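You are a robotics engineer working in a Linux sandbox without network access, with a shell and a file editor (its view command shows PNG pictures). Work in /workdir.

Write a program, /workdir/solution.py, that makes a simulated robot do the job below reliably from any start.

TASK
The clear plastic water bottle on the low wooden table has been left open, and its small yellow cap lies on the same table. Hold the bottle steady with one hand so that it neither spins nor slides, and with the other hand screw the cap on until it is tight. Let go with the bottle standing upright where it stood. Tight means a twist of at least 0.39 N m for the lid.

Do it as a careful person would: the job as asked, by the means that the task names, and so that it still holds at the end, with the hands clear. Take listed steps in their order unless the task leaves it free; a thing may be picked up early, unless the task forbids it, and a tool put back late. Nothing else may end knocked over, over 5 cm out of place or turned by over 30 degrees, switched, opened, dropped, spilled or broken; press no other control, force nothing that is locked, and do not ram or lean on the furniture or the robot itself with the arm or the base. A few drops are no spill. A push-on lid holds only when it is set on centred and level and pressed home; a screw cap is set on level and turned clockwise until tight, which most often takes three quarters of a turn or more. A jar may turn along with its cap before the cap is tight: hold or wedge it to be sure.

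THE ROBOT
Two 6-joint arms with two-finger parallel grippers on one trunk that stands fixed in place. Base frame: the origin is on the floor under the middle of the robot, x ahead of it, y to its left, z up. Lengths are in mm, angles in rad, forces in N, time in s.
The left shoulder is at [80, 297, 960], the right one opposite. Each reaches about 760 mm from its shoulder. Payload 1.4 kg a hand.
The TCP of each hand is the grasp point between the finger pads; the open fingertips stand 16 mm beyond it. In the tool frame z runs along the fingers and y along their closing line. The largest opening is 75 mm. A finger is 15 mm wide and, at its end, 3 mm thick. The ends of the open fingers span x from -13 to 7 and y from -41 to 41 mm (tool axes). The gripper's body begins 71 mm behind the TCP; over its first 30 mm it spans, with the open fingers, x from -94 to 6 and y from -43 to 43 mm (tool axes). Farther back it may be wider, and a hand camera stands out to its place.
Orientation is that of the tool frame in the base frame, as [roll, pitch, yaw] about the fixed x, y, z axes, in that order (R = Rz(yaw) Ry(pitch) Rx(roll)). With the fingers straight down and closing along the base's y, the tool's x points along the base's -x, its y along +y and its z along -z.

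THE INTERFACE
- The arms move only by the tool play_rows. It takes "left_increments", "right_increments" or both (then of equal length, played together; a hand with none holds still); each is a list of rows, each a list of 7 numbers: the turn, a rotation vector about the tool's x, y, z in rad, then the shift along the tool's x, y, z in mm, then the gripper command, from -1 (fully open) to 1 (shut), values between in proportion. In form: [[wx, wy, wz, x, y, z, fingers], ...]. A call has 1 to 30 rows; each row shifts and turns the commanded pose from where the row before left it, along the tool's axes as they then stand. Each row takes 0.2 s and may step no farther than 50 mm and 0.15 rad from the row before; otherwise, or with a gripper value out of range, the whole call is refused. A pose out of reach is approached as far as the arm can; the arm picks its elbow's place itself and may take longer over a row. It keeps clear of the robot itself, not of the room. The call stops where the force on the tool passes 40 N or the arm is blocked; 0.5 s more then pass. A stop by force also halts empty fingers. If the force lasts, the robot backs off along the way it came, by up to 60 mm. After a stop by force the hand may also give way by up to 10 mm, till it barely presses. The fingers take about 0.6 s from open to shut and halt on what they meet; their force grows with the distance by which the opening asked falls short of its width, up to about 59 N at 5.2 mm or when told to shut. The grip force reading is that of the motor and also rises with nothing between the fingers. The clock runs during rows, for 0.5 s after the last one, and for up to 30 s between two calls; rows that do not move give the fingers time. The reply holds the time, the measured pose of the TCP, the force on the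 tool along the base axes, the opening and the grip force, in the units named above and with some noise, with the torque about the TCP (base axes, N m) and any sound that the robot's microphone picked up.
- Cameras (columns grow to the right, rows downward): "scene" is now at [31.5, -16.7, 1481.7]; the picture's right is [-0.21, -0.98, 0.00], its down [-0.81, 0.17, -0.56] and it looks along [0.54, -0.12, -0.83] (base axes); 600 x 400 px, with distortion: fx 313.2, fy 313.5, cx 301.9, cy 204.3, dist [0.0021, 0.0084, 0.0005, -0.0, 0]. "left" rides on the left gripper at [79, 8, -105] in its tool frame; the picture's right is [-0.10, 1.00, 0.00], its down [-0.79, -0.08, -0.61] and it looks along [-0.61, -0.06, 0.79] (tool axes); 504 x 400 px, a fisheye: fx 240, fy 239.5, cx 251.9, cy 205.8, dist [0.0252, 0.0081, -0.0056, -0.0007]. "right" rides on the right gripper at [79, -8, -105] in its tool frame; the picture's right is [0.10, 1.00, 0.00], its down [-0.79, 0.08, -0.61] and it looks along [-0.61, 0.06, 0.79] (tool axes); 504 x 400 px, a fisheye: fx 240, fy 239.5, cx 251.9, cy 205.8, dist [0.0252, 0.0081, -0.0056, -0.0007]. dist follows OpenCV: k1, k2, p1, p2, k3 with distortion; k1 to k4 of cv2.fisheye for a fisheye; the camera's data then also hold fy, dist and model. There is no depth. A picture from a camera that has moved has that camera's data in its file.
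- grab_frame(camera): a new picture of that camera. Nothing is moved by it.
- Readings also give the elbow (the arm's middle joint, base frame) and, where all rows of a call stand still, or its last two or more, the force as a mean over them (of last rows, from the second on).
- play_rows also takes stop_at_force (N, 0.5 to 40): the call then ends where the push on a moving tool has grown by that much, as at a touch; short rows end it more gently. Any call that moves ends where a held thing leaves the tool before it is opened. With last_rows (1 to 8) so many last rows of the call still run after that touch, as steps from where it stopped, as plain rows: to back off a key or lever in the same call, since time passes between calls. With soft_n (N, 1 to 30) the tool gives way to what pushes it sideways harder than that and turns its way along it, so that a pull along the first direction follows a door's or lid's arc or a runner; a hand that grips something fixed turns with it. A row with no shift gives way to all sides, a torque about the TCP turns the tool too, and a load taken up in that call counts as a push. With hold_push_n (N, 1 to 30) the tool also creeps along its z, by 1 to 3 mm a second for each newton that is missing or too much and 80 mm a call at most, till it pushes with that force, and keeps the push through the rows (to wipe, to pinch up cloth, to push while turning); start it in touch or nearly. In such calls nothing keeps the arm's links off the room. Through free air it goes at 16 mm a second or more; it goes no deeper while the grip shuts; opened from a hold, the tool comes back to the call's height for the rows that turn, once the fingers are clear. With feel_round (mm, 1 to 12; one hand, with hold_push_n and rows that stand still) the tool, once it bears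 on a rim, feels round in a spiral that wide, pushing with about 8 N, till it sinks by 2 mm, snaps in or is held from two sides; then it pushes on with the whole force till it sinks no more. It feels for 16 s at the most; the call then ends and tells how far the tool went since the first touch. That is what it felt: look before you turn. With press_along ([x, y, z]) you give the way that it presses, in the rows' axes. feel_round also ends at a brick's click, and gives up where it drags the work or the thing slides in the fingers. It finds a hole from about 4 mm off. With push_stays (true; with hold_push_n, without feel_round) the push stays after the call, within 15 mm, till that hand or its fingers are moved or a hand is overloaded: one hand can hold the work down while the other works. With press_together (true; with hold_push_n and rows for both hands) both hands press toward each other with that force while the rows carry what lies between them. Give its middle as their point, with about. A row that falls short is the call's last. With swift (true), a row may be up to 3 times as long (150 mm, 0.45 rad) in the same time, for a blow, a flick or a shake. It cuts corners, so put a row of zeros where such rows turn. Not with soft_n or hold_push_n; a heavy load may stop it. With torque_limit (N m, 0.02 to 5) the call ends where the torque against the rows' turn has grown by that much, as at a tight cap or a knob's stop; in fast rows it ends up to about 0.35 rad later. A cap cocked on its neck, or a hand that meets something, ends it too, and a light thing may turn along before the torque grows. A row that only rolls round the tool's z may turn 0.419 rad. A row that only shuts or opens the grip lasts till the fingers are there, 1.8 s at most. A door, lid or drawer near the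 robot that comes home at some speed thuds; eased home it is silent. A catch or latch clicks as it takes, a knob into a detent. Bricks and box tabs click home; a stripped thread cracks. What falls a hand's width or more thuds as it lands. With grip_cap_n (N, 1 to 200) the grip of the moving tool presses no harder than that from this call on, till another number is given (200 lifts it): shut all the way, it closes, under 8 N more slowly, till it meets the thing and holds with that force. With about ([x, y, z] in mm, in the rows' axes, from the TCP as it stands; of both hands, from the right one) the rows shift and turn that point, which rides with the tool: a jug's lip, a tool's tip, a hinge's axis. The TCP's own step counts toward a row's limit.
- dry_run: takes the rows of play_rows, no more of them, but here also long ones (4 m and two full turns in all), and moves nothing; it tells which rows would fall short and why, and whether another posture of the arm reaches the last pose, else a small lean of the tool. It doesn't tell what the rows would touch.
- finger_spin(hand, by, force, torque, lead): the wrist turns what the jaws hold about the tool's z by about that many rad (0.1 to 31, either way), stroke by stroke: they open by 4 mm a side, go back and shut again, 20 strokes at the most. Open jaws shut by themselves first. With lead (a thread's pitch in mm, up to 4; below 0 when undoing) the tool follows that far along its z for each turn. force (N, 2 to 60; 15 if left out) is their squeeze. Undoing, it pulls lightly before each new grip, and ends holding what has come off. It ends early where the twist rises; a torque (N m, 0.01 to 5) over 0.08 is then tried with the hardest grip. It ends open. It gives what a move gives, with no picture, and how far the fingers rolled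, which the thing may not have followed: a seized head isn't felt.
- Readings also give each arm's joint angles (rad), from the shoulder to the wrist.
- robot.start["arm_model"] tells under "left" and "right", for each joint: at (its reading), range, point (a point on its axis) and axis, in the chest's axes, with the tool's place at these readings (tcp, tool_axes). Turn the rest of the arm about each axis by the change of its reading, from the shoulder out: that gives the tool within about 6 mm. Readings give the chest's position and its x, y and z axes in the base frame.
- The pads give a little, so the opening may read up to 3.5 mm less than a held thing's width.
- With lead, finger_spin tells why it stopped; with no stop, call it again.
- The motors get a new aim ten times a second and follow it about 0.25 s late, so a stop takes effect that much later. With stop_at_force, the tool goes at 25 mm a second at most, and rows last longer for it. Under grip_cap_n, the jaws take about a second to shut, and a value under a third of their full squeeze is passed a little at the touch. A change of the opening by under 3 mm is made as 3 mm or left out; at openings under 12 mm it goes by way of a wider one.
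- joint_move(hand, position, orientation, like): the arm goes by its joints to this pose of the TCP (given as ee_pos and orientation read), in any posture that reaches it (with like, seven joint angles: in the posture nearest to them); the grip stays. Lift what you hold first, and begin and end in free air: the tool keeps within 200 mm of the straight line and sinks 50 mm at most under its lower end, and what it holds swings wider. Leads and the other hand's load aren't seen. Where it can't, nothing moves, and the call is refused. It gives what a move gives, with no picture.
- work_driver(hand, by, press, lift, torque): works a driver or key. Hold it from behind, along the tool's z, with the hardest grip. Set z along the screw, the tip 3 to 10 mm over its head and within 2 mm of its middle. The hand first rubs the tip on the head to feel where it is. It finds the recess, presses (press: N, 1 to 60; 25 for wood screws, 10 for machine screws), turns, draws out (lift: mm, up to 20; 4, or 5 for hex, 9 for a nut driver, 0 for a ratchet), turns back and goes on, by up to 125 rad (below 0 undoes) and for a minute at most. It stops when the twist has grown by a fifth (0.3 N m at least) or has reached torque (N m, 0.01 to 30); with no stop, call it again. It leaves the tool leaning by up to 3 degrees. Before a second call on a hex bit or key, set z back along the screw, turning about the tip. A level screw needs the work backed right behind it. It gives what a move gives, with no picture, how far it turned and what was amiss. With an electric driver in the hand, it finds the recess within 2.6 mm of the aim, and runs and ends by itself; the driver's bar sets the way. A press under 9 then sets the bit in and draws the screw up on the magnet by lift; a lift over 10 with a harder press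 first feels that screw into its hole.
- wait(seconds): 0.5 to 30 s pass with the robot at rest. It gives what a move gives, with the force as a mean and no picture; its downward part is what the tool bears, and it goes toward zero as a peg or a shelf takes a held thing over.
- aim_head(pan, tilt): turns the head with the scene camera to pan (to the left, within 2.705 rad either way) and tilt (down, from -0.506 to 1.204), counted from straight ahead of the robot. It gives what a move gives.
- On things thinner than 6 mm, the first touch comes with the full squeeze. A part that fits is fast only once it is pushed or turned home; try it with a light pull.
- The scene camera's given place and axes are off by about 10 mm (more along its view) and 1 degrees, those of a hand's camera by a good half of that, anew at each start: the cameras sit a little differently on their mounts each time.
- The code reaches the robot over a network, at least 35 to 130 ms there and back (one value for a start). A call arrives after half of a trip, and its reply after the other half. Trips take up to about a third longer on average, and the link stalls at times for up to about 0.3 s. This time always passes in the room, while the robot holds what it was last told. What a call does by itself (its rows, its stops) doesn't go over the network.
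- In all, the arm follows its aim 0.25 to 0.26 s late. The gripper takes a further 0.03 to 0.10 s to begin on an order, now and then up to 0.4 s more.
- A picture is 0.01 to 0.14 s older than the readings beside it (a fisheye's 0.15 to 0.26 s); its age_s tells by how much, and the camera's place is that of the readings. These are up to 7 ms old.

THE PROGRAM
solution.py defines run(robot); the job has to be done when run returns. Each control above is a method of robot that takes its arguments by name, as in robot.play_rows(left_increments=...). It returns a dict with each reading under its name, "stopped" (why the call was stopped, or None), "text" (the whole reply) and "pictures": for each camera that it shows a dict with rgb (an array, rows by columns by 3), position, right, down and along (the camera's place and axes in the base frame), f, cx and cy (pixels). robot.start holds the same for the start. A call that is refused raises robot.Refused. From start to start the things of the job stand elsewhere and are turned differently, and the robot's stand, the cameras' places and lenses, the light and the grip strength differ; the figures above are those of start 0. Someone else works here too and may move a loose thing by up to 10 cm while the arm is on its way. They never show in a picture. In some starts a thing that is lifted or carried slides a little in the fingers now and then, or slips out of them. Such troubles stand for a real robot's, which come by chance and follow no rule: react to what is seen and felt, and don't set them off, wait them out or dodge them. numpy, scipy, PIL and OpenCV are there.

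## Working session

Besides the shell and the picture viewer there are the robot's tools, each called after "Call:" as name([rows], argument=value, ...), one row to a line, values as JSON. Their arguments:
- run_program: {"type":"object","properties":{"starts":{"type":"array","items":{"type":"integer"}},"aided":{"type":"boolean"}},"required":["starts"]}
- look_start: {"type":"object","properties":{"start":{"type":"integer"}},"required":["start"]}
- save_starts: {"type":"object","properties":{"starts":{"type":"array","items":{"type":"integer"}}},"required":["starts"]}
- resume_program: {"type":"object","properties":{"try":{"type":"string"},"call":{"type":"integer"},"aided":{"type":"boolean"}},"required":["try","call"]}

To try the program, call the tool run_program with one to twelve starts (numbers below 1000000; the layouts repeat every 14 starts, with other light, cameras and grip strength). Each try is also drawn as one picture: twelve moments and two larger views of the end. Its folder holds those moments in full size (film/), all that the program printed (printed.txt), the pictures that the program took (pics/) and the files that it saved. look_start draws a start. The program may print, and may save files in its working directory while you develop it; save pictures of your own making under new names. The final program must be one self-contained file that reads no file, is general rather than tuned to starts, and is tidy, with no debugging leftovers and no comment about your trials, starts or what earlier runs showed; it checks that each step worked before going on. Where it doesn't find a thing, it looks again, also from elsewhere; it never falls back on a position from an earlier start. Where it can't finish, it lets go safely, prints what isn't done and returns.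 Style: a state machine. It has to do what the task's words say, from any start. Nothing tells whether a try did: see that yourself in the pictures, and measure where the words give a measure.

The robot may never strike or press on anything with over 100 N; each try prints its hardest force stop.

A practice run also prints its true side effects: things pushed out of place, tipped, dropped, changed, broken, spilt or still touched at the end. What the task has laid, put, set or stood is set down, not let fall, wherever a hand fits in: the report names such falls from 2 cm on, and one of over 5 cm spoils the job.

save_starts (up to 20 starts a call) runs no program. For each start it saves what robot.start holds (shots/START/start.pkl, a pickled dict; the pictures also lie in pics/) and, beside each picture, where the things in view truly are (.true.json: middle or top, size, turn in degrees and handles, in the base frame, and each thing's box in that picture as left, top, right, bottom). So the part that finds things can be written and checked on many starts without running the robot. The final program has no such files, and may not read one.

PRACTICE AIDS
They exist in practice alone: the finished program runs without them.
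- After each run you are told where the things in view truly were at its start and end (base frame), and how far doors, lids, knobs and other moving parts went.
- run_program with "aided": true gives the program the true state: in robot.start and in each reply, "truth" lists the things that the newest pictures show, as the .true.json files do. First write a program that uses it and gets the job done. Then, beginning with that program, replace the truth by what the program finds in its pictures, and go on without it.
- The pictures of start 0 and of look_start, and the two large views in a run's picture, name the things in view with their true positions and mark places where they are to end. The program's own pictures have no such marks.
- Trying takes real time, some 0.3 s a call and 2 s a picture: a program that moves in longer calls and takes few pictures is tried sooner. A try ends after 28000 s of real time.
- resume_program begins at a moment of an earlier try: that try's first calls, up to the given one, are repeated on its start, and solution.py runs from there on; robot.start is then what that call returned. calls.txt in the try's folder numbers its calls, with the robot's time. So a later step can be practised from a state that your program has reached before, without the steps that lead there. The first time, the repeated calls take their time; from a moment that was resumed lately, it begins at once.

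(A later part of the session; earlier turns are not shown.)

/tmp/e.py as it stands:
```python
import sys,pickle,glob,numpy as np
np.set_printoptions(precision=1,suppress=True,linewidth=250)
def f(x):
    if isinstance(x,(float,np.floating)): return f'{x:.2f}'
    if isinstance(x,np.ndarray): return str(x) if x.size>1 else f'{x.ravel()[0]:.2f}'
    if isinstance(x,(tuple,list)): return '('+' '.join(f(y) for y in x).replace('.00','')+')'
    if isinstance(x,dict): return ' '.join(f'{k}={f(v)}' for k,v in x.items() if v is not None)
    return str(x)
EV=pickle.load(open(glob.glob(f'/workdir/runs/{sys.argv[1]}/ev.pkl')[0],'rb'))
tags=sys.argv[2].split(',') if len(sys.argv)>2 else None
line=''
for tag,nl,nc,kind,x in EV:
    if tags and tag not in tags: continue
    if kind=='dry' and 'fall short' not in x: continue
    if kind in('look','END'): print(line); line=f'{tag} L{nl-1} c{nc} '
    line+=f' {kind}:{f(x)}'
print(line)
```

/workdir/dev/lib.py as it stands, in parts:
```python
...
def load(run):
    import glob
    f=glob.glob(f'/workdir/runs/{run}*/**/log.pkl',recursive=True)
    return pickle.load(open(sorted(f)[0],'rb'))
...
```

Call:
run_program(starts=[3,0,1,2,4,5], aided=true)

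```text
start 3: the program ran to its end; ended at 349 s after 297 calls; force stops 0; side effects: none; picture: runs/015_start3/film.png
truly, at the start (base frame, mm): water bottle middle [491.0, 176.0, 556.0], turned 158.0 degrees; lid middle [490.0, -70.0, 456.0], turned 180.0 degrees; storage bin lid middle [772.0, -35.0, 645.0], turned 180.0 degrees
truly, at the end (base frame, mm): water bottle middle [491.0, 176.0, 556.0], turned 157.0 degrees; lid middle [491.0, 176.0, 660.0], turned -55.0 degrees; paper bundle middle [774.0, 88.0, 566.0], turned -88.0 degrees; paper bundle middle [771.0, 88.0, 546.0], turned -90.0 degrees; storage bin lid middle [772.0, -35.0, 645.0], turned 180.0 degrees; paper bundle middle [770.0, 86.0, 525.0], turned -90.0 degrees; paper bundle middle [775.0, 89.0, 506.0], turned -90.0 degrees; paper bundle middle [772.0, 89.0, 485.0], turned -90.0 degrees; paper bundle middle [773.0, 87.0, 463.0], turned -89.0 degrees; storage bin middle [772.0, -35.0, 550.0], turned 180.0 degrees
Done: the cap is tight, at about 0.62 N m, and the bottle stands free.
survey locate_bottle hold_bottle locate_cap take_cap locate_cap take_cap find_neck S T T T T regrip T T T T T T T T T regrip turn_cap check_home let_go

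start 0: the program ran to its end; ended at 181 s after 144 calls; force stops 0; side effects: none; picture: runs/015_start0/film.png
truly, at the start (base frame, mm): water bottle middle [477.0, 97.0, 556.0], turned -153.0 degrees; lid middle [490.0, -70.0, 456.0], turned 180.0 degrees; storage bin lid middle [772.0, -35.0, 645.0], turned 180.0 degrees
truly, at the end (base frame, mm): water bottle middle [479.0, 99.0, 556.0], turned -150.0 degrees; lid middle [479.0, 99.0, 660.0], turned -52.0 degrees; storage bin lid middle [772.0, -35.0, 645.0], turned 180.0 degrees; paper bundle middle [774.0, 88.0, 566.0], turned -88.0 degrees; paper bundle middle [771.0, 88.0, 546.0], turned -90.0 degrees; paper bundle middle [770.0, 86.0, 525.0], turned -90.0 degrees; paper bundle middle [775.0, 89.0, 506.0], turned -90.0 degrees; storage bin middle [772.0, -35.0, 550.0], turned 180.0 degrees; paper bundle middle [772.0, 89.0, 485.0], turned -90.0 degrees; paper bundle middle [773.0, 87.0, 463.0], turned -89.0 degrees; paper bundle middle [773.0, -157.0, 564.0], turned -88.0 degrees
Done: the cap is tight, at about 0.59 N m, and the bottle stands free.
.. S T T T T turn_cap check_home let_go

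start 1: the program ran to its end; ended at 226 s after 175 calls; force stops 0; side effects: none; picture: runs/015_start1/film.png
truly, at the start (base frame, mm): water bottle middle [430.0, 140.0, 556.0], turned 115.0 degrees; lid middle [440.0, -20.0, 456.0], turned 180.0 degrees; storage bin lid middle [722.0, 15.0, 645.0], turned 180.0 degrees
truly, at the end (base frame, mm): water bottle middle [432.0, 141.0, 556.0], turned 117.0 degrees; lid middle [432.0, 141.0, 660.0], turned -55.0 degrees; storage bin lid middle [722.0, 15.0, 645.0], turned 180.0 degrees; paper bundle middle [724.0, 138.0, 566.0], turned -88.0 degrees; paper bundle middle [721.0, 138.0, 546.0], turned -90.0 degrees; paper bundle middle [720.0, 136.0, 525.0], turned -90.0 degrees; paper bundle middle [725.0, 139.0, 506.0], turned -90.0 degrees; storage bin middle [722.0, 15.0, 550.0], turned 180.0 degrees; paper bundle middle [722.0, 139.0, 485.0], turned -90.0 degrees; paper bundle middle [723.0, 137.0, 463.0], turned -89.0 degrees; paper bundle middle [723.0, -107.0, 564.0], turned -88.0 degrees; paper bundle middle [723.0, -105.0, 540.0], turned -89.0 degrees
truly, parts that move: printer front door turns from 0 (shut) to 88 (open) degrees: -0 at the start, -0 to -0 on the way, -0 at the end
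Done: the cap is tight, at about 0.60 N m, and the bottle stands free.
.. S S T T T T T turn_cap check_home let_go

start 2: the program ran to its end; ended at 264 s after 205 calls; force stops 0; side effects: none; picture: runs/015_start2/film.png
truly, at the start (base frame, mm): water bottle middle [413.0, 29.0, 556.0], turned -168.0 degrees; storage bin lid middle [672.0, -35.0, 645.0], turned 180.0 degrees; lid middle [390.0, -70.0, 456.0], turned 180.0 degrees; printed page middle [525.0, -505.0, 655.0], its own corners [[385.0, -397.0, 655.0], [385.0, -613.0, 655.0], [664.0, -613.0, 655.0], [664.0, -397.0, 655.0]], 100% lying open; printer front door middle [361.0, -505.0, 598.0], turned to -0.0 degrees (shut 0.0, open 88.0)
truly, at the end (base frame, mm): water bottle middle [413.0, 27.0, 556.0], turned -173.0 degrees; lid middle [413.0, 27.0, 660.0], turned -79.0 degrees; storage bin lid middle [672.0, -35.0, 645.0], turned 180.0 degrees; paper bundle middle [674.0, 88.0, 566.0], turned -88.0 degrees; paper bundle middle [671.0, 88.0, 546.0], turned -90.0 degrees; paper bundle middle [670.0, 86.0, 525.0], turned -90.0 degrees; storage bin middle [672.0, -35.0, 550.0], turned 180.0 degrees; paper bundle middle [675.0, 89.0, 506.0], turned -90.0 degrees; paper bundle middle [673.0, -157.0, 564.0], turned -88.0 degrees; paper bundle middle [672.0, 89.0, 485.0], turned -90.0 degrees; paper bundle middle [673.0, -155.0, 540.0], turned -89.0 degrees; paper bundle middle [673.0, 87.0, 463.0], turned -89.0 degrees; paper bundle middle [670.0, -156.0, 515.0], turned -91.0 degrees; paper bundle middle [675.0, -155.0, 490.0], turned -89.0 degrees; paper bundle middle [672.0, -154.0, 465.0], turned -89.0 degrees
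truly, parts that move: printer front door turns from 0 (shut) to 88 (open) degrees: -0 at the start, -0 to -0 on the way, -0 at the end
Done: the cap is tight, at about 0.61 N m, and the bottle stands free.
survey locate_bottle hold_bottle locate_cap take_cap locate_cap take_cap locate_cap take_cap find_neck S T T T T T T turn_cap check_home let_go

start 4: the program ran to its end; ended at 204 s after 162 calls; force stops 0; side effects: none; picture: runs/015_start4/film.png
truly, at the start (base frame, mm): water bottle middle [495.0, -17.0, 556.0], turned -12.0 degrees; printer front door middle [461.0, -555.0, 598.0], turned to -0.0 degrees (shut 0.0, open 88.0); printed page middle [625.0, -555.0, 655.0], its own corners [[485.0, -447.0, 655.0], [485.0, -663.0, 655.0], [764.0, -663.0, 655.0], [764.0, -447.0, 655.0]], 100% lying open; lid middle [490.0, -120.0, 456.0], turned 180.0 degrees
truly, at the end (base frame, mm): water bottle middle [488.0, -17.0, 556.0], turned -21.0 degrees; lid middle [488.0, -17.0, 660.0], turned -89.0 degrees; storage bin lid middle [772.0, -85.0, 645.0], turned 180.0 degrees; paper bundle middle [774.0, 38.0, 566.0], turned -88.0 degrees; paper bundle middle [771.0, 38.0, 546.0], turned -90.0 degrees; paper bundle middle [770.0, 36.0, 525.0], turned -90.0 degrees; storage bin middle [772.0, -85.0, 550.0], turned 180.0 degrees; paper bundle middle [775.0, 39.0, 506.0], turned -90.0 degrees; paper bundle middle [773.0, -207.0, 564.0], turned -88.0 degrees; paper bundle middle [772.0, 39.0, 485.0], turned -90.0 degrees; paper bundle middle [773.0, -205.0, 540.0], turned -89.0 degrees; paper bundle middle [773.0, 37.0, 463.0], turned -89.0 degrees; paper bundle middle [770.0, -206.0, 515.0], turned -91.0 degrees; paper bundle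 middle [775.0, -205.0, 490.0], turned -89.0 degrees
truly, parts that move: printer front door turns from 0 (shut) to 88 (open) degrees: -0 at the start, -0 to -0 on the way, -0 at the end
Done: the cap is tight, at about 0.61 N m, and the bottle stands free.
.. S T T T T T turn_cap check_home let_go

start 5: the program ran to its end; ended at 180 s after 137 calls; force stops 0; side effects: none; picture: runs/015_start5/film.png
truly, at the start (base frame, mm): water bottle middle [450.0, 32.0, 556.0], turned -91.0 degrees; printer front door middle [461.0, -505.0, 598.0], turned to -0.0 degrees (shut 0.0, open 88.0); printed page middle [625.0, -505.0, 655.0], its own corners [[485.0, -397.0, 655.0], [485.0, -613.0, 655.0], [764.0, -613.0, 655.0], [764.0, -397.0, 655.0]], 100% lying open; lid middle [490.0, -70.0, 456.0], turned 180.0 degrees
truly, at the end (base frame, mm): water bottle middle [451.0, 33.0, 556.0], turned -88.0 degrees; lid middle [451.0, 33.0, 660.0], turned -52.0 degrees; storage bin lid middle [772.0, -35.0, 645.0], turned 180.0 degrees; paper bundle middle [774.0, 88.0, 566.0], turned -88.0 degrees; paper bundle middle [771.0, 88.0, 546.0], turned -90.0 degrees; paper bundle middle [770.0, 86.0, 525.0], turned -90.0 degrees; storage bin middle [772.0, -35.0, 550.0], turned 180.0 degrees; paper bundle middle [775.0, 89.0, 506.0], turned -90.0 degrees; paper bundle middle [773.0, -157.0, 564.0], turned -88.0 degrees; paper bundle middle [772.0, 89.0, 485.0], turned -90.0 degrees; paper bundle middle [773.0, -155.0, 540.0], turned -89.0 degrees
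truly, parts that move: printer front door turns from 0 (shut) to 88 (open) degrees: -0 at the start, -0 to -0 on the way, -0 at the end
Done: the cap is tight, at about 0.63 N m, and the bottle stands free.
.. S T T T T turn_cap check_home let_go
```

```bash
cd /workdir; f() { python3 /tmp/e.py $1 $2 | sed 's/water bottle/B/g; s/END:.*//' | grep -v '^[a-z_]* L[0-9]* c[0-9]* *$' | cut -c1-${3:-260}; }; f 015_start3 take_cap,locate_cap; f 015_start2 take_cap,locate_cap; for s in 3 0 1 2 4 5; do echo S$s; f 015_start$s set_on,aim_cap 420| grep -o 'off:[^]]*]\|gap_over_collar:[0-9.]*\|B=.*0))\|B=.*[0-9]))' | tr '\n' ' '; echo; done
```

```text
locate_cap L7 c24  look:(right [465.3 -90.8 738.3] B=((491 176 557) 158 0) lid=((490 -70 456) 180 0)) find_cap:[491.  -78.1 461.6] update:(True [492.7 -77.4 456.1])
take_cap L8 c27  look:(right [463.7 -87.  590.9] B=((491 176 557) 158 0) lid=((490 -70 456) 180 0)) seek:([502.3 -71.8 434.4] 0.88) update:(True [495.8 -74.5 441.7])
take_cap L9 c29  look:(right [480.2 -80.8 507.8] B=((491 176 557) 158 0) lid=((490 -70 456) 180 0)) seek:([499.7 -71.2 438.9] 0.93) update:(True [497.6 -72.3 440.1]) settle:0.81
take_cap L10 c31  look:(right [490.3 -74.9 467.2] B=((491 176 557) 158 0) lid=((490 -70 456) 180 0)) seek:([497.6 -71.7 441.9] 0.89) update:(True [497.  -72.1 441.9]) settle:1.24
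take_cap L11 c35  look:(right [490.9 -75.3 454.2] B=((491 176 557) 158 0) lid=((490 -70 456) 180 0)) fit_outline:([512.5 -65.2 437.8] [0. 0. 1.] 0.50)
locate_cap L12 c43  look:(right [465.6 -89.1 736.8] B=((491 176 557) 158 0) lid=((490 -70 456) 180 0)) find_cap:[494.3 -76.6 450.6] update:(True [493.  -77.2 454.7])
take_cap L13 c46  look:(right [466.2 -88.4 589.6] B=((491 176 557) 158 0) lid=((490 -70 456) 180 0)) seek:([502.4 -71.7 434. ] 0.90) update:(True [496.2 -74.3 441. ])
take_cap L14 c48  look:(right [480.1 -77.2 509. ] B=((491 176 557) 158 0) lid=((490 -70 456) 180 0)) seek:([499.  -70.9 439.2] 0.89) update:(True [497.3 -71.8 440.1]) settle:0.95
take_cap L15 c51  look:(right [490.4 -74.2 466.2] B=((491 176 557) 158 0) lid=((490 -70 456) 180 0)) seek:([496.4 -69.5 442.1] 0.88) update:(True [495.9 -70.1 442.1]) settle:0.49
take_cap L16 c53  look:(right [489.  -72.2 454.5] B=((491 176 557) 158 0) lid=((490 -70 456) 180 0)) fit_outline:([496.2 -70.1 442.4] [0. 0. 1.] 0.85) update:(True [495.9 -70.2 442.4])

locate_cap L7 c19  look:(right [359.6 -80.6 736.5] B=((414 29 557) -168 0) lid=((390 -70 456) 180 0)) find_cap:[396.1 -59.4 434.2] update:(True [388.1 -63.6 459.4])
take_cap L8 c22  look:(right [358.8 -85.9 585.5] B=((414 29 557) -168 0) lid=((390 -70 456) 180 0)) seek:([393.  -54.1 452.8] 0.89) update:(True [388.8 -58.5 457.9])
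take_cap L9 c24  look:(right [374.9 -71.6 523.9] B=((414 29 557) -168 0) lid=((390 -70 456) 180 0)) seek:([390.5 -55.  457.5] 0.90) update:(True [389.1 -56.7 458.4]) settle:1.30
take_cap L10 c26  look:(right [384.5 -61.9 484.8] B=((414 29 557) -168 0) lid=((390 -70 456) 180 0)) seek:([388.7 -55.9 460.1] 0.75) update:(True [388.2 -56.6 460.1]) settle:0.91
take_cap L11 c29  look:(right [383.2 -61.9 473.1] B=((414 29 557) -168 0) lid=((390 -70 456) 180 0)) fit_outline:([413.9 -28.  451.1] [0. 0. 1.] 0.71) update:(False [413.9 -28.  451.1])
locate_cap L12 c36  look:(right [388.  -41.1 743.4] B=((414 29 556) -168 0) lid=((390 -70 456) 180 0)) find_cap:[389.6 -62.  447. ] update:(True [386.3 -62.7 460.5])
take_cap L13 c39  look:(right [356.5 -85.5 584.5] B=((414 29 556) -168 0) lid=((390 -70 456) 180 0)) seek:([393.2 -54.  452.9] 0.88) update:(True [388.4 -58.8 458.3])
take_cap L14 c41  look:(right [372.2 -72.7 522.7] B=((414 29 556) -168 0) lid=((390 -70 456) 180 0)) seek:([389.6 -55.6 457.7] 0.90) update:(True [388.4 -57.1 458.5]) settle:1.52
take_cap L15 c43  look:(right [384.2 -61.7 486.5] B=((414 29 556) -168 0) lid=((390 -70 456) 180 0)) seek:([388.6 -56.3 459.7] 0.85) update:(True [388.  -56.9 459.7]) settle:0.61
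take_cap L16 c45  look:(right [382.3 -61.8 472.6] B=((414 29 556) -168 0) lid=((390 -70 456) 180 0)) fit_outline:([413.3 -27.7 450.5] [0. 0. 1.] 0.78) update:(False [413.3 -27.7 450.5])
locate_cap L17 c52  look:(right [385.7 -42.2 744.6] B=((414 29 556) -168 0) lid=((390 -70 456) 180 0)) find_cap:[390.  -62.2 445.7] update:(True [386.4 -63.1 460.4])
take_cap L18 c55  look:(right [358.1 -87.1 586.1] B=((414 29 556) -168 0) lid=((390 -70 456) 180 0)) seek:([392.7 -55.3 453.7] 0.85) update:(True [388.4 -59.6 458.6])
take_cap L19 c57  look:(right [372.8 -73.5 521.7] B=((414 29 556) -168 0) lid=((390 -70 456) 180 0)) seek:([390.7 -55.2 457.1] 0.88) update:(True [388.9 -57.3 458.3]) settle:1.16
take_cap L20 c59  look:(right [383.4 -62.9 485.4] B=((414 29 556) -168 0) lid=((390 -70 456) 180 0)) seek:([389.3 -55.4 459.9] 0.89) update:(True [388.3 -56.7 460. ]) settle:1.40
take_cap L21 c61  look:(right [383.5 -60.  473.1] B=((414 29 556) -168 0) lid=((390 -70 456) 180 0)) fit_outline:([404.8 -43.1 453.9] [0. 0. 1.] 0.65) update:(True [392.9 -53.5 457.6])
S3
B=((491 176 557) 158 0) lid=((490 172 673) -152 0)) B=((491 176 557) 158 0) lid=((490 172 673) -152 0)) B=((491 176 557) 157 0) lid=((491 175 663) -152 0)) gap_over_collar:5.53 
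S0
B=((477 97 556) -152 0) lid=((474 93 674) -152 0)) B=((477 97 556) -152 0) lid=((474 93 674) -152 0)) B=((477 97 557) -152 0) lid=((477 97 663) -152 0)) gap_over_collar:5.21 
S1
B=((431 140 556) 116 0) lid=((429 134 673) -154 1)) B=((431 140 556) 116 0) lid=((428 136 673) -153 1)) B=((431 140 556) 116 0) lid=((432 144 670) -153 2)) gap_over_collar:13.30 off:[ 0.3  0.3 30.9] B=((431 140 556) 116 0) lid=((425 135 673) -153 1)) B=((431 140 556) 116 0) lid=((425 135 673) -153 1)) B=((431 140 557) 116 0) lid=((430 140 663) -154 1)) gap_over_collar:5.43 
S2
B=((414 28 556) -168 0) lid=((406 21 677) -171 0)) B=((414 28 556) -168 0) lid=((407 21 674) -172 0)) B=((413 28 557) -168 0) lid=((413 28 663) -171 0)) gap_over_collar:6.17 
S4
B=((493 -18 556) -12 0) lid=((487 -22 674) -172 0)) B=((493 -18 556) -12 0) lid=((486 -23 673) -172 0)) B=((493 -18 557) -12 0) lid=((493 -18 663) -172 0)) gap_over_collar:5.33 
S5
B=((450 32 556) -90 0) lid=((446 27 672) -153 1)) B=((450 32 556) -90 0) lid=((446 29 672) -152 1)) B=((450 32 557) -90 0) lid=((449 33 663) -152 1)) gap_over_collar:5.35 
```

```bash
cd /workdir; f() { python3 /tmp/e.py $1 $2 | sed 's/water bottle/B/g; s/END:.*twist=\([-0-9.]*\).*neck=[^]]*]/tw \1/; s/look:(right//; s/gap_over_collar/gap/' | cut -c1-${3:-260}; }; f 015_start3 turn_cap,regrip 250 | head -32; f 015_start4 turn_cap,regrip,check_home,let_go 280
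```

```text
 tq:(36 0.15 0.05)
turn_cap L22 c76  tw -0.07
regrip L23 c78   [494.4 168.8 667.9] B=((492 175 557) 157 0) lid=((492 174 663) -165 0)) seek:([504.7 175.2 638.6] 0.90) update:(True [501.8 173.1 639.6]) gap:5.53
regrip L24 c80   [501.9 173.6 680.1] B=((492 175 557) 157 0) lid=((492 174 663) -165 0)) seek:([502.6 174.5 638.1] 0.88) update:(True [501.4 172.8 639.1]) gap:5.51 settle:1.03
regrip L24 c82  tw -0.07 tq:(38 0.10 -0.11) tq:(37 0.10 -0.03)
turn_cap L24 c84  tw 0.03
regrip L25 c86   [496.8 170.  667.3] B=((492 174 557) 157 1) lid=((492 173 663) 176 1)) seek:([503.4 173.5 639.3] 0.92) update:(True [502.6 173.  639.6]) gap:5.29
regrip L26 c88   [499.  169.  666.1] B=((492 174 557) 157 1) lid=((492 173 663) 176 1)) seek:([503.7 173.9 639.1] 0.88) update:(True [502.8 172.7 639.5]) gap:5.34 settle:0.61
regrip L26 c92  tw 0.03 tq:(38 0.12 -0.06) tq:(36 0.14 -0.07)
turn_cap L26 c94  tw 0.04
regrip L27 c96   [497.6 168.6 665.2] B=((492 174 557) 157 1) lid=((492 172 663) 156 1)) seek:([504.  172.4 639.8] 0.94) update:(True [503.5 172.2 639.9]) gap:5.04
regrip L28 c98   [503.5 174.1 678.6] B=((492 174 557) 157 1) lid=((492 172 663) 156 1)) seek:([502.9 171.5 638.9] 0.90) update:(True [503.1 171.8 638.8]) gap:4.75 settle:0.67
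regrip L28 c103  tw 0.04 tq:(38 0.12 0.03) tq:(36 0.07 -0.06)
turn_cap L28 c105  tw -0.01
regrip L29 c107   [499.2 168.9 665.9] B=((492 173 557) 157 1) lid=((493 171 663) 137 1)) seek:([503.7 171.3 639.8] 0.96) update:(True [503.8 171.5 639.8]) gap:4.95
regrip L30 c109   [500.5 169.5 666.5] B=((492 173 557) 157 1) lid=((493 171 663) 137 1)) seek:([504.3 171.7 639.7] 0.92) update:(True [504.  171.5 639.7]) gap:5.01 settle:4.57
regrip L30 c114  tw -0.01
regrip L31 c117   [500.6 166.6 665.4] B=((492 174 557) 157 1) lid=((493 171 663) 138 1)) seek:([506.2 177.4 638. ] 0.85) update:(True [503.9 173.4 639.4]) gap:5.38 settle:0.94
regrip L31 c119  tw -0.01 tq:(38 0.12 -0.06) tq:(36 0.12 -0.06)
turn_cap L31 c121  tw 0.00
regrip L32 c123   [498.  167.7 666.2] B=((492 173 557) 157 2) lid=((493 170 663) 118 2)) seek:([503.6 170.1 640.5] 0.94) update:(True [504.2 170.6 640.2]) gap:4.69
regrip L33 c125   [503.7 174.1 676.2] B=((492 173 557) 157 2) lid=((493 170 663) 118 2)) seek:([503.7 169.5 639.3] 0.94) update:(True [504.6 171.1 638.7]) gap:4.15 settle:0.65
regrip L33 c130  tw 0.00 tq:(38 0.13 0.02) tq:(36 0.14 -0.11)
turn_cap L33 c132  tw 0.05
regrip L34 c134   [498.  169.8 664.4] B=((492 173 557) 157 2) lid=((493 170 662) 98 2)) seek:([503.4 169.1 640.4] 1) update:(True [504.2 169.8 640.2]) gap:4.49
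regrip L35 c136   [501.6 169.1 667.4] B=((492 173 557) 157 2) lid=((493 170 662) 98 2)) seek:([504.5 170.8 639.1] 1) update:(True [504.6 171.  639. ]) gap:4.27 settle:1.10
regrip L35 c139  tw 0.05 tq:(38 0.11 0.03) tq:(36 0.11 0)
turn_cap L35 c141  tw 0.01
regrip L36 c143   [497.8 165.9 663.6] B=((492 173 557) 157 2) lid=((493 169 662) 78 2)) seek:([503.6 169.5 640.5] 0.98) update:(True [504.  169.8 640.4]) gap:4.33
regrip L37 c145   [504.8 174.  678.3] B=((492 173 557) 157 2) lid=((493 169 662) 78 2)) seek:([503.6 168.4 639.3] 0.94) update:(True [504.5 169.8 638.7]) gap:3.58 settle:0.74
regrip L37 c150  tw 0.01 tq:(38 0.09 -0.04) tq:(36 0.08 0)
turn_cap L37 c152  tw -0.04
 tq:(29 0.12 0.05) tq:(19 0.13 0.03)
turn_cap L17 c62  tw -0.08
regrip L18 c64   [485.   -9.7 681.5] B=((492 -19 557) -12 0) lid=((491 -19 663) 160 0)) seek:([495.7  -4.1 655.1] 0.92) update:(True [494.1  -4.8 655.5]) gap:5.38
regrip L19 c66   [495.  -11.7 685.1] B=((492 -19 557) -12 0) lid=((491 -19 663) 160 0)) seek:([489.2 -11.4 655. ] 0.83) update:(True [489.7  -7.7 653.7]) gap:4.12 settle:1.39
regrip L19 c68  tw -0.08 tq:(63 0.07 0.04) tq:(44 0.13 0.12) tq:(26 0.11 -0.06) tq:(20 0.10 -0.12)
turn_cap L19 c72  tw 0.04
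regrip L20 c74   [489.7  -5.9 684. ] B=((492 -17 557) -12 2) lid=((492 -14 663) 100 2)) seek:([495.2  -0.  656.4] 1) update:(True [493.8  -1.1 656.7]) gap:4.86
regrip L21 c76   [493.3 -11.8 690.2] B=((492 -17 557) -12 2) lid=((492 -14 663) 100 2)) seek:([489.7  -7.5 655.4] 0.83) update:(True [489.7  -7.3 655.1]) gap:3.58 settle:0.65
regrip L21 c81  tw 0.04 tq:(63 0.12 -0.10) tq:(46 0.11 -0.08) tq:(28 0.08 -0.02) tq:(19 0.16 0.04)
turn_cap L21 c85  tw 0.04
regrip L22 c87   [490.5  -1.4 687.2] B=((493 -17 557) -12 2) lid=((493 -13 662) 41 2)) seek:([497.9  -0.5 655.3] 0.96) update:(True [495.1  -1.5 656.3]) gap:4.03
regrip L23 c89   [494.4 -12.  692.5] B=((493 -17 557) -12 2) lid=((493 -14 662) 40 2)) seek:([490.5  -6.2 655.7] 0.90) update:(True [490.4  -6.9 655.8]) gap:2.86 settle:1.37
regrip L23 c92  tw 0.04 tq:(63 0.10 0.08) tq:(44 0.12 -0.05) tq:(26 0.14 0.01) tq:(19 0.08 -0.04)
turn_cap L23 c96  tw 0.01
regrip L24 c98   [487.3  -3.5 680.7] B=((493 -16 557) -12 2) lid=((494 -13 661) -20 2)) seek:([498.8  -0.5 655.2] 1) update:(True [496.2  -1.5 656. ]) gap:3.40
regrip L25 c100   [495.7 -13.2 689.8] B=((493 -17 557) -12 2) lid=((493 -14 661) -21 2)) seek:([491.   -6.9 655.8] 0.81) update:(True [490.9  -6.9 655.8]) gap:2.21 settle:0.81
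regrip L25 c103  tw 0.01 tq:(62 0.14 -0.08) tq:(46 0.14 -0.01) tq:(29 0.53 -0.35) tq:(23 0.63 -0.46) tq:(21 0.61 -0.43)
turn_cap L25 c108  tw 0.51
regrip L26 c110   [487.2  -3.7 682.6] B=((492 -14 557) -17 2) lid=((493 -10 661) -76 2)) seek:([496.    3.5 656.1] 1) update:(True [494.7   2.3 656.5]) gap:2.71
regrip L27 c112   [495.2 -11.8 687.8] B=((491 -15 557) -16 2) lid=((492 -12 661) -76 2)) seek:([489.9  -3.8 655.3] 0.83) update:(True [489.9  -5.9 656. ]) gap:1.81 settle:0.18
regrip L27 c115  tw 0.51 tq:(78 0.59 -0.40) tq:(72 0.62 -0.63) tq:(69 0.66 -0.53) tq:(65 0.74 -0.65)
turn_cap L27 c119  tw 0.61
check_home L28 c121   [486.9 -12.5 678.9] B=((489 -14 557) -21 1) lid=((490 -12 660) -89 1)) seek:([490.3   7.  654.1] 1) update:(True [488.4   2.1 655.6]) gap:2.60
check_home L28 c121  tw 0.61
let_go L29 c126   [485.6 -12.4 703.5] B=((488 -17 556) -21 0) lid=((488 -17 660) -89 0)) seek:([488.9   1.2 652.5] 0.94) update:(True [488.3   0.1 653.5]) gap:2.51
let_go L29 c127  tw 0.61
```

```bash
cd /workdir; python3 - <<'E'
import pickle
for s in (3,0,1,2,4,5):
    EV=pickle.load(open(f'/workdir/runs/015_start{s}/ev.pkl','rb'))
    print(s,[e[4]['stroke'] for e in EV if e[3]=='END'][-1])
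    for e in EV:
        if e[3]=='dry' and 'short' in e[4]: print('   ',e[0],e[4][28:130])
        if e[3]=='odd': print('  ODD',e[0],e[4])
    print('   ',[np.round(e[4],1).tolist() for e in EV if e[3]=='off'] if (np:=__import__('numpy')) else 0)
    st,C=pickle.load(open(f'/workdir/runs/015_start{s}/calls.pkl','rb'))
    print('    left grip',[(c[3]['left_width'],c[3]['left_grip_force']) for c in C if c[0]=='set_on'][:1],'right',[(c[3]['right_width'],c[3]['right_grip_force']) for c in C if c[0]=='turn_cap'][-1:])
E
```

```text
3 [55. 35.]
    find_neck  row 1, 2 (row 1: the arm is stretched; short by 6.0 mm and 0.105 rad; no clear posture reaches the la
    find_neck  row 2 (row 2: the arm is stretched; short by 17.0 mm and 0.0 rad; no clear posture reaches the last p
    find_neck  row 2 (row 2: the arm is stretched; short by 12.0 mm and 0.0 rad; no clear posture reaches the last p
    find_neck  row 2 (row 2: the arm is stretched; short by 6.0 mm and 0.0 rad; no clear posture reaches the last po
    find_neck  row 2 (row 2: the arm is stretched; short by 17.0 mm and 0.0 rad; no clear posture reaches the last p
    find_neck  row 2 (row 2: the arm is stretched; short by 12.0 mm and 0.0 rad; no clear posture reaches the last p
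    find_neck  row 2 (row 2: the arm is stretched; short by 8.0 mm and 0.0 rad; no clear posture reaches the last po
    [[-2.8, 1.0, 20.7], [-1.5, -0.5, 20.8], [-1.0, -1.1, 17.5], [-0.5, 1.3, 14.9], [-0.7, -1.4, 14.2]]
    left grip [(61.6, 31.8)] right [(30.4, 53.6)]
0 [80. 20.]
    [[-2.1, 0.6, 23.1], [-1.9, -1.5, 23.9], [-4.7, 0.6, 21.0], [-4.0, 0.4, 20.1], [-2.0, 0.2, 19.9], [-0.3, -0.6, 19.5], [0.1, 0.8, 15.5], [0.2, 0.2, 13.8], [0.9, -0.3, 13.5]]
    left grip [(63.2, 32.4)] right [(30.2, 59.2)]
1 [80. 25.]
    find_neck  row 2 (row 2: the arm would meet the other arm; short by 14.0 mm and 0.0 rad; no clear posture reache
    [[-6.5, -0.7, 21.1], [-3.2, 0.6, 22.7], [-0.3, 1.9, 22.0], [0.7, 0.2, 20.2], [5.4, 0.4, 20.7], [0.3, 0.3, 30.9], [-5.5, -0.9, 23.2], [-4.2, 0.1, 21.7], [-2.5, 1.9, 20.4], [-0.4, 0.1, 20.1], [-0.6, 1.4, 13.9], [-0.5, 0.4, 14.3]]
    left grip [(63.2, 34.1)] right [(30.4, 57.0)]
2 [80. 30.]
    find_neck  row 1, 2 (row 1: the arm would meet the other arm; short by 5.0 mm and 0.087 rad; no clear posture re
    find_neck  row 2 (row 2: the arm would meet the other arm; short by 15.0 mm and 0.0 rad; no clear posture reache
    [[-1.7, 0.4, 21.5], [-1.7, 0.3, 19.3], [2.6, 0.1, 19.1], [4.7, -0.2, 18.7], [5.2, 0.1, 15.1], [4.9, 0.1, 12.8]]
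    left grip [(62.3, 29.8)] right [(30.2, 49.9)]
4 [80. 20.]
    [[-6.2, 1.3, 20.9], [-2.8, -0.9, 24.0], [0.7, -0.6, 23.7], [0.1, 0.6, 19.8], [2.3, -0.5, 19.8], [2.6, -0.6, 16.2], [3.3, 0.5, 13.7], [3.4, -0.7, 13.6]]
    left grip [(63.4, 34.7)] right [(30.2, 58.5)]
5 [80. 20.]
    [[-2.4, -0.3, 20.3], [-0.4, -0.8, 18.9], [0.5, 0.3, 16.6], [-0.1, 0.2, 14.0], [1.1, -0.1, 13.6]]
    left grip [(62.9, 30.9)] right [(30.2, 52.6)]
```

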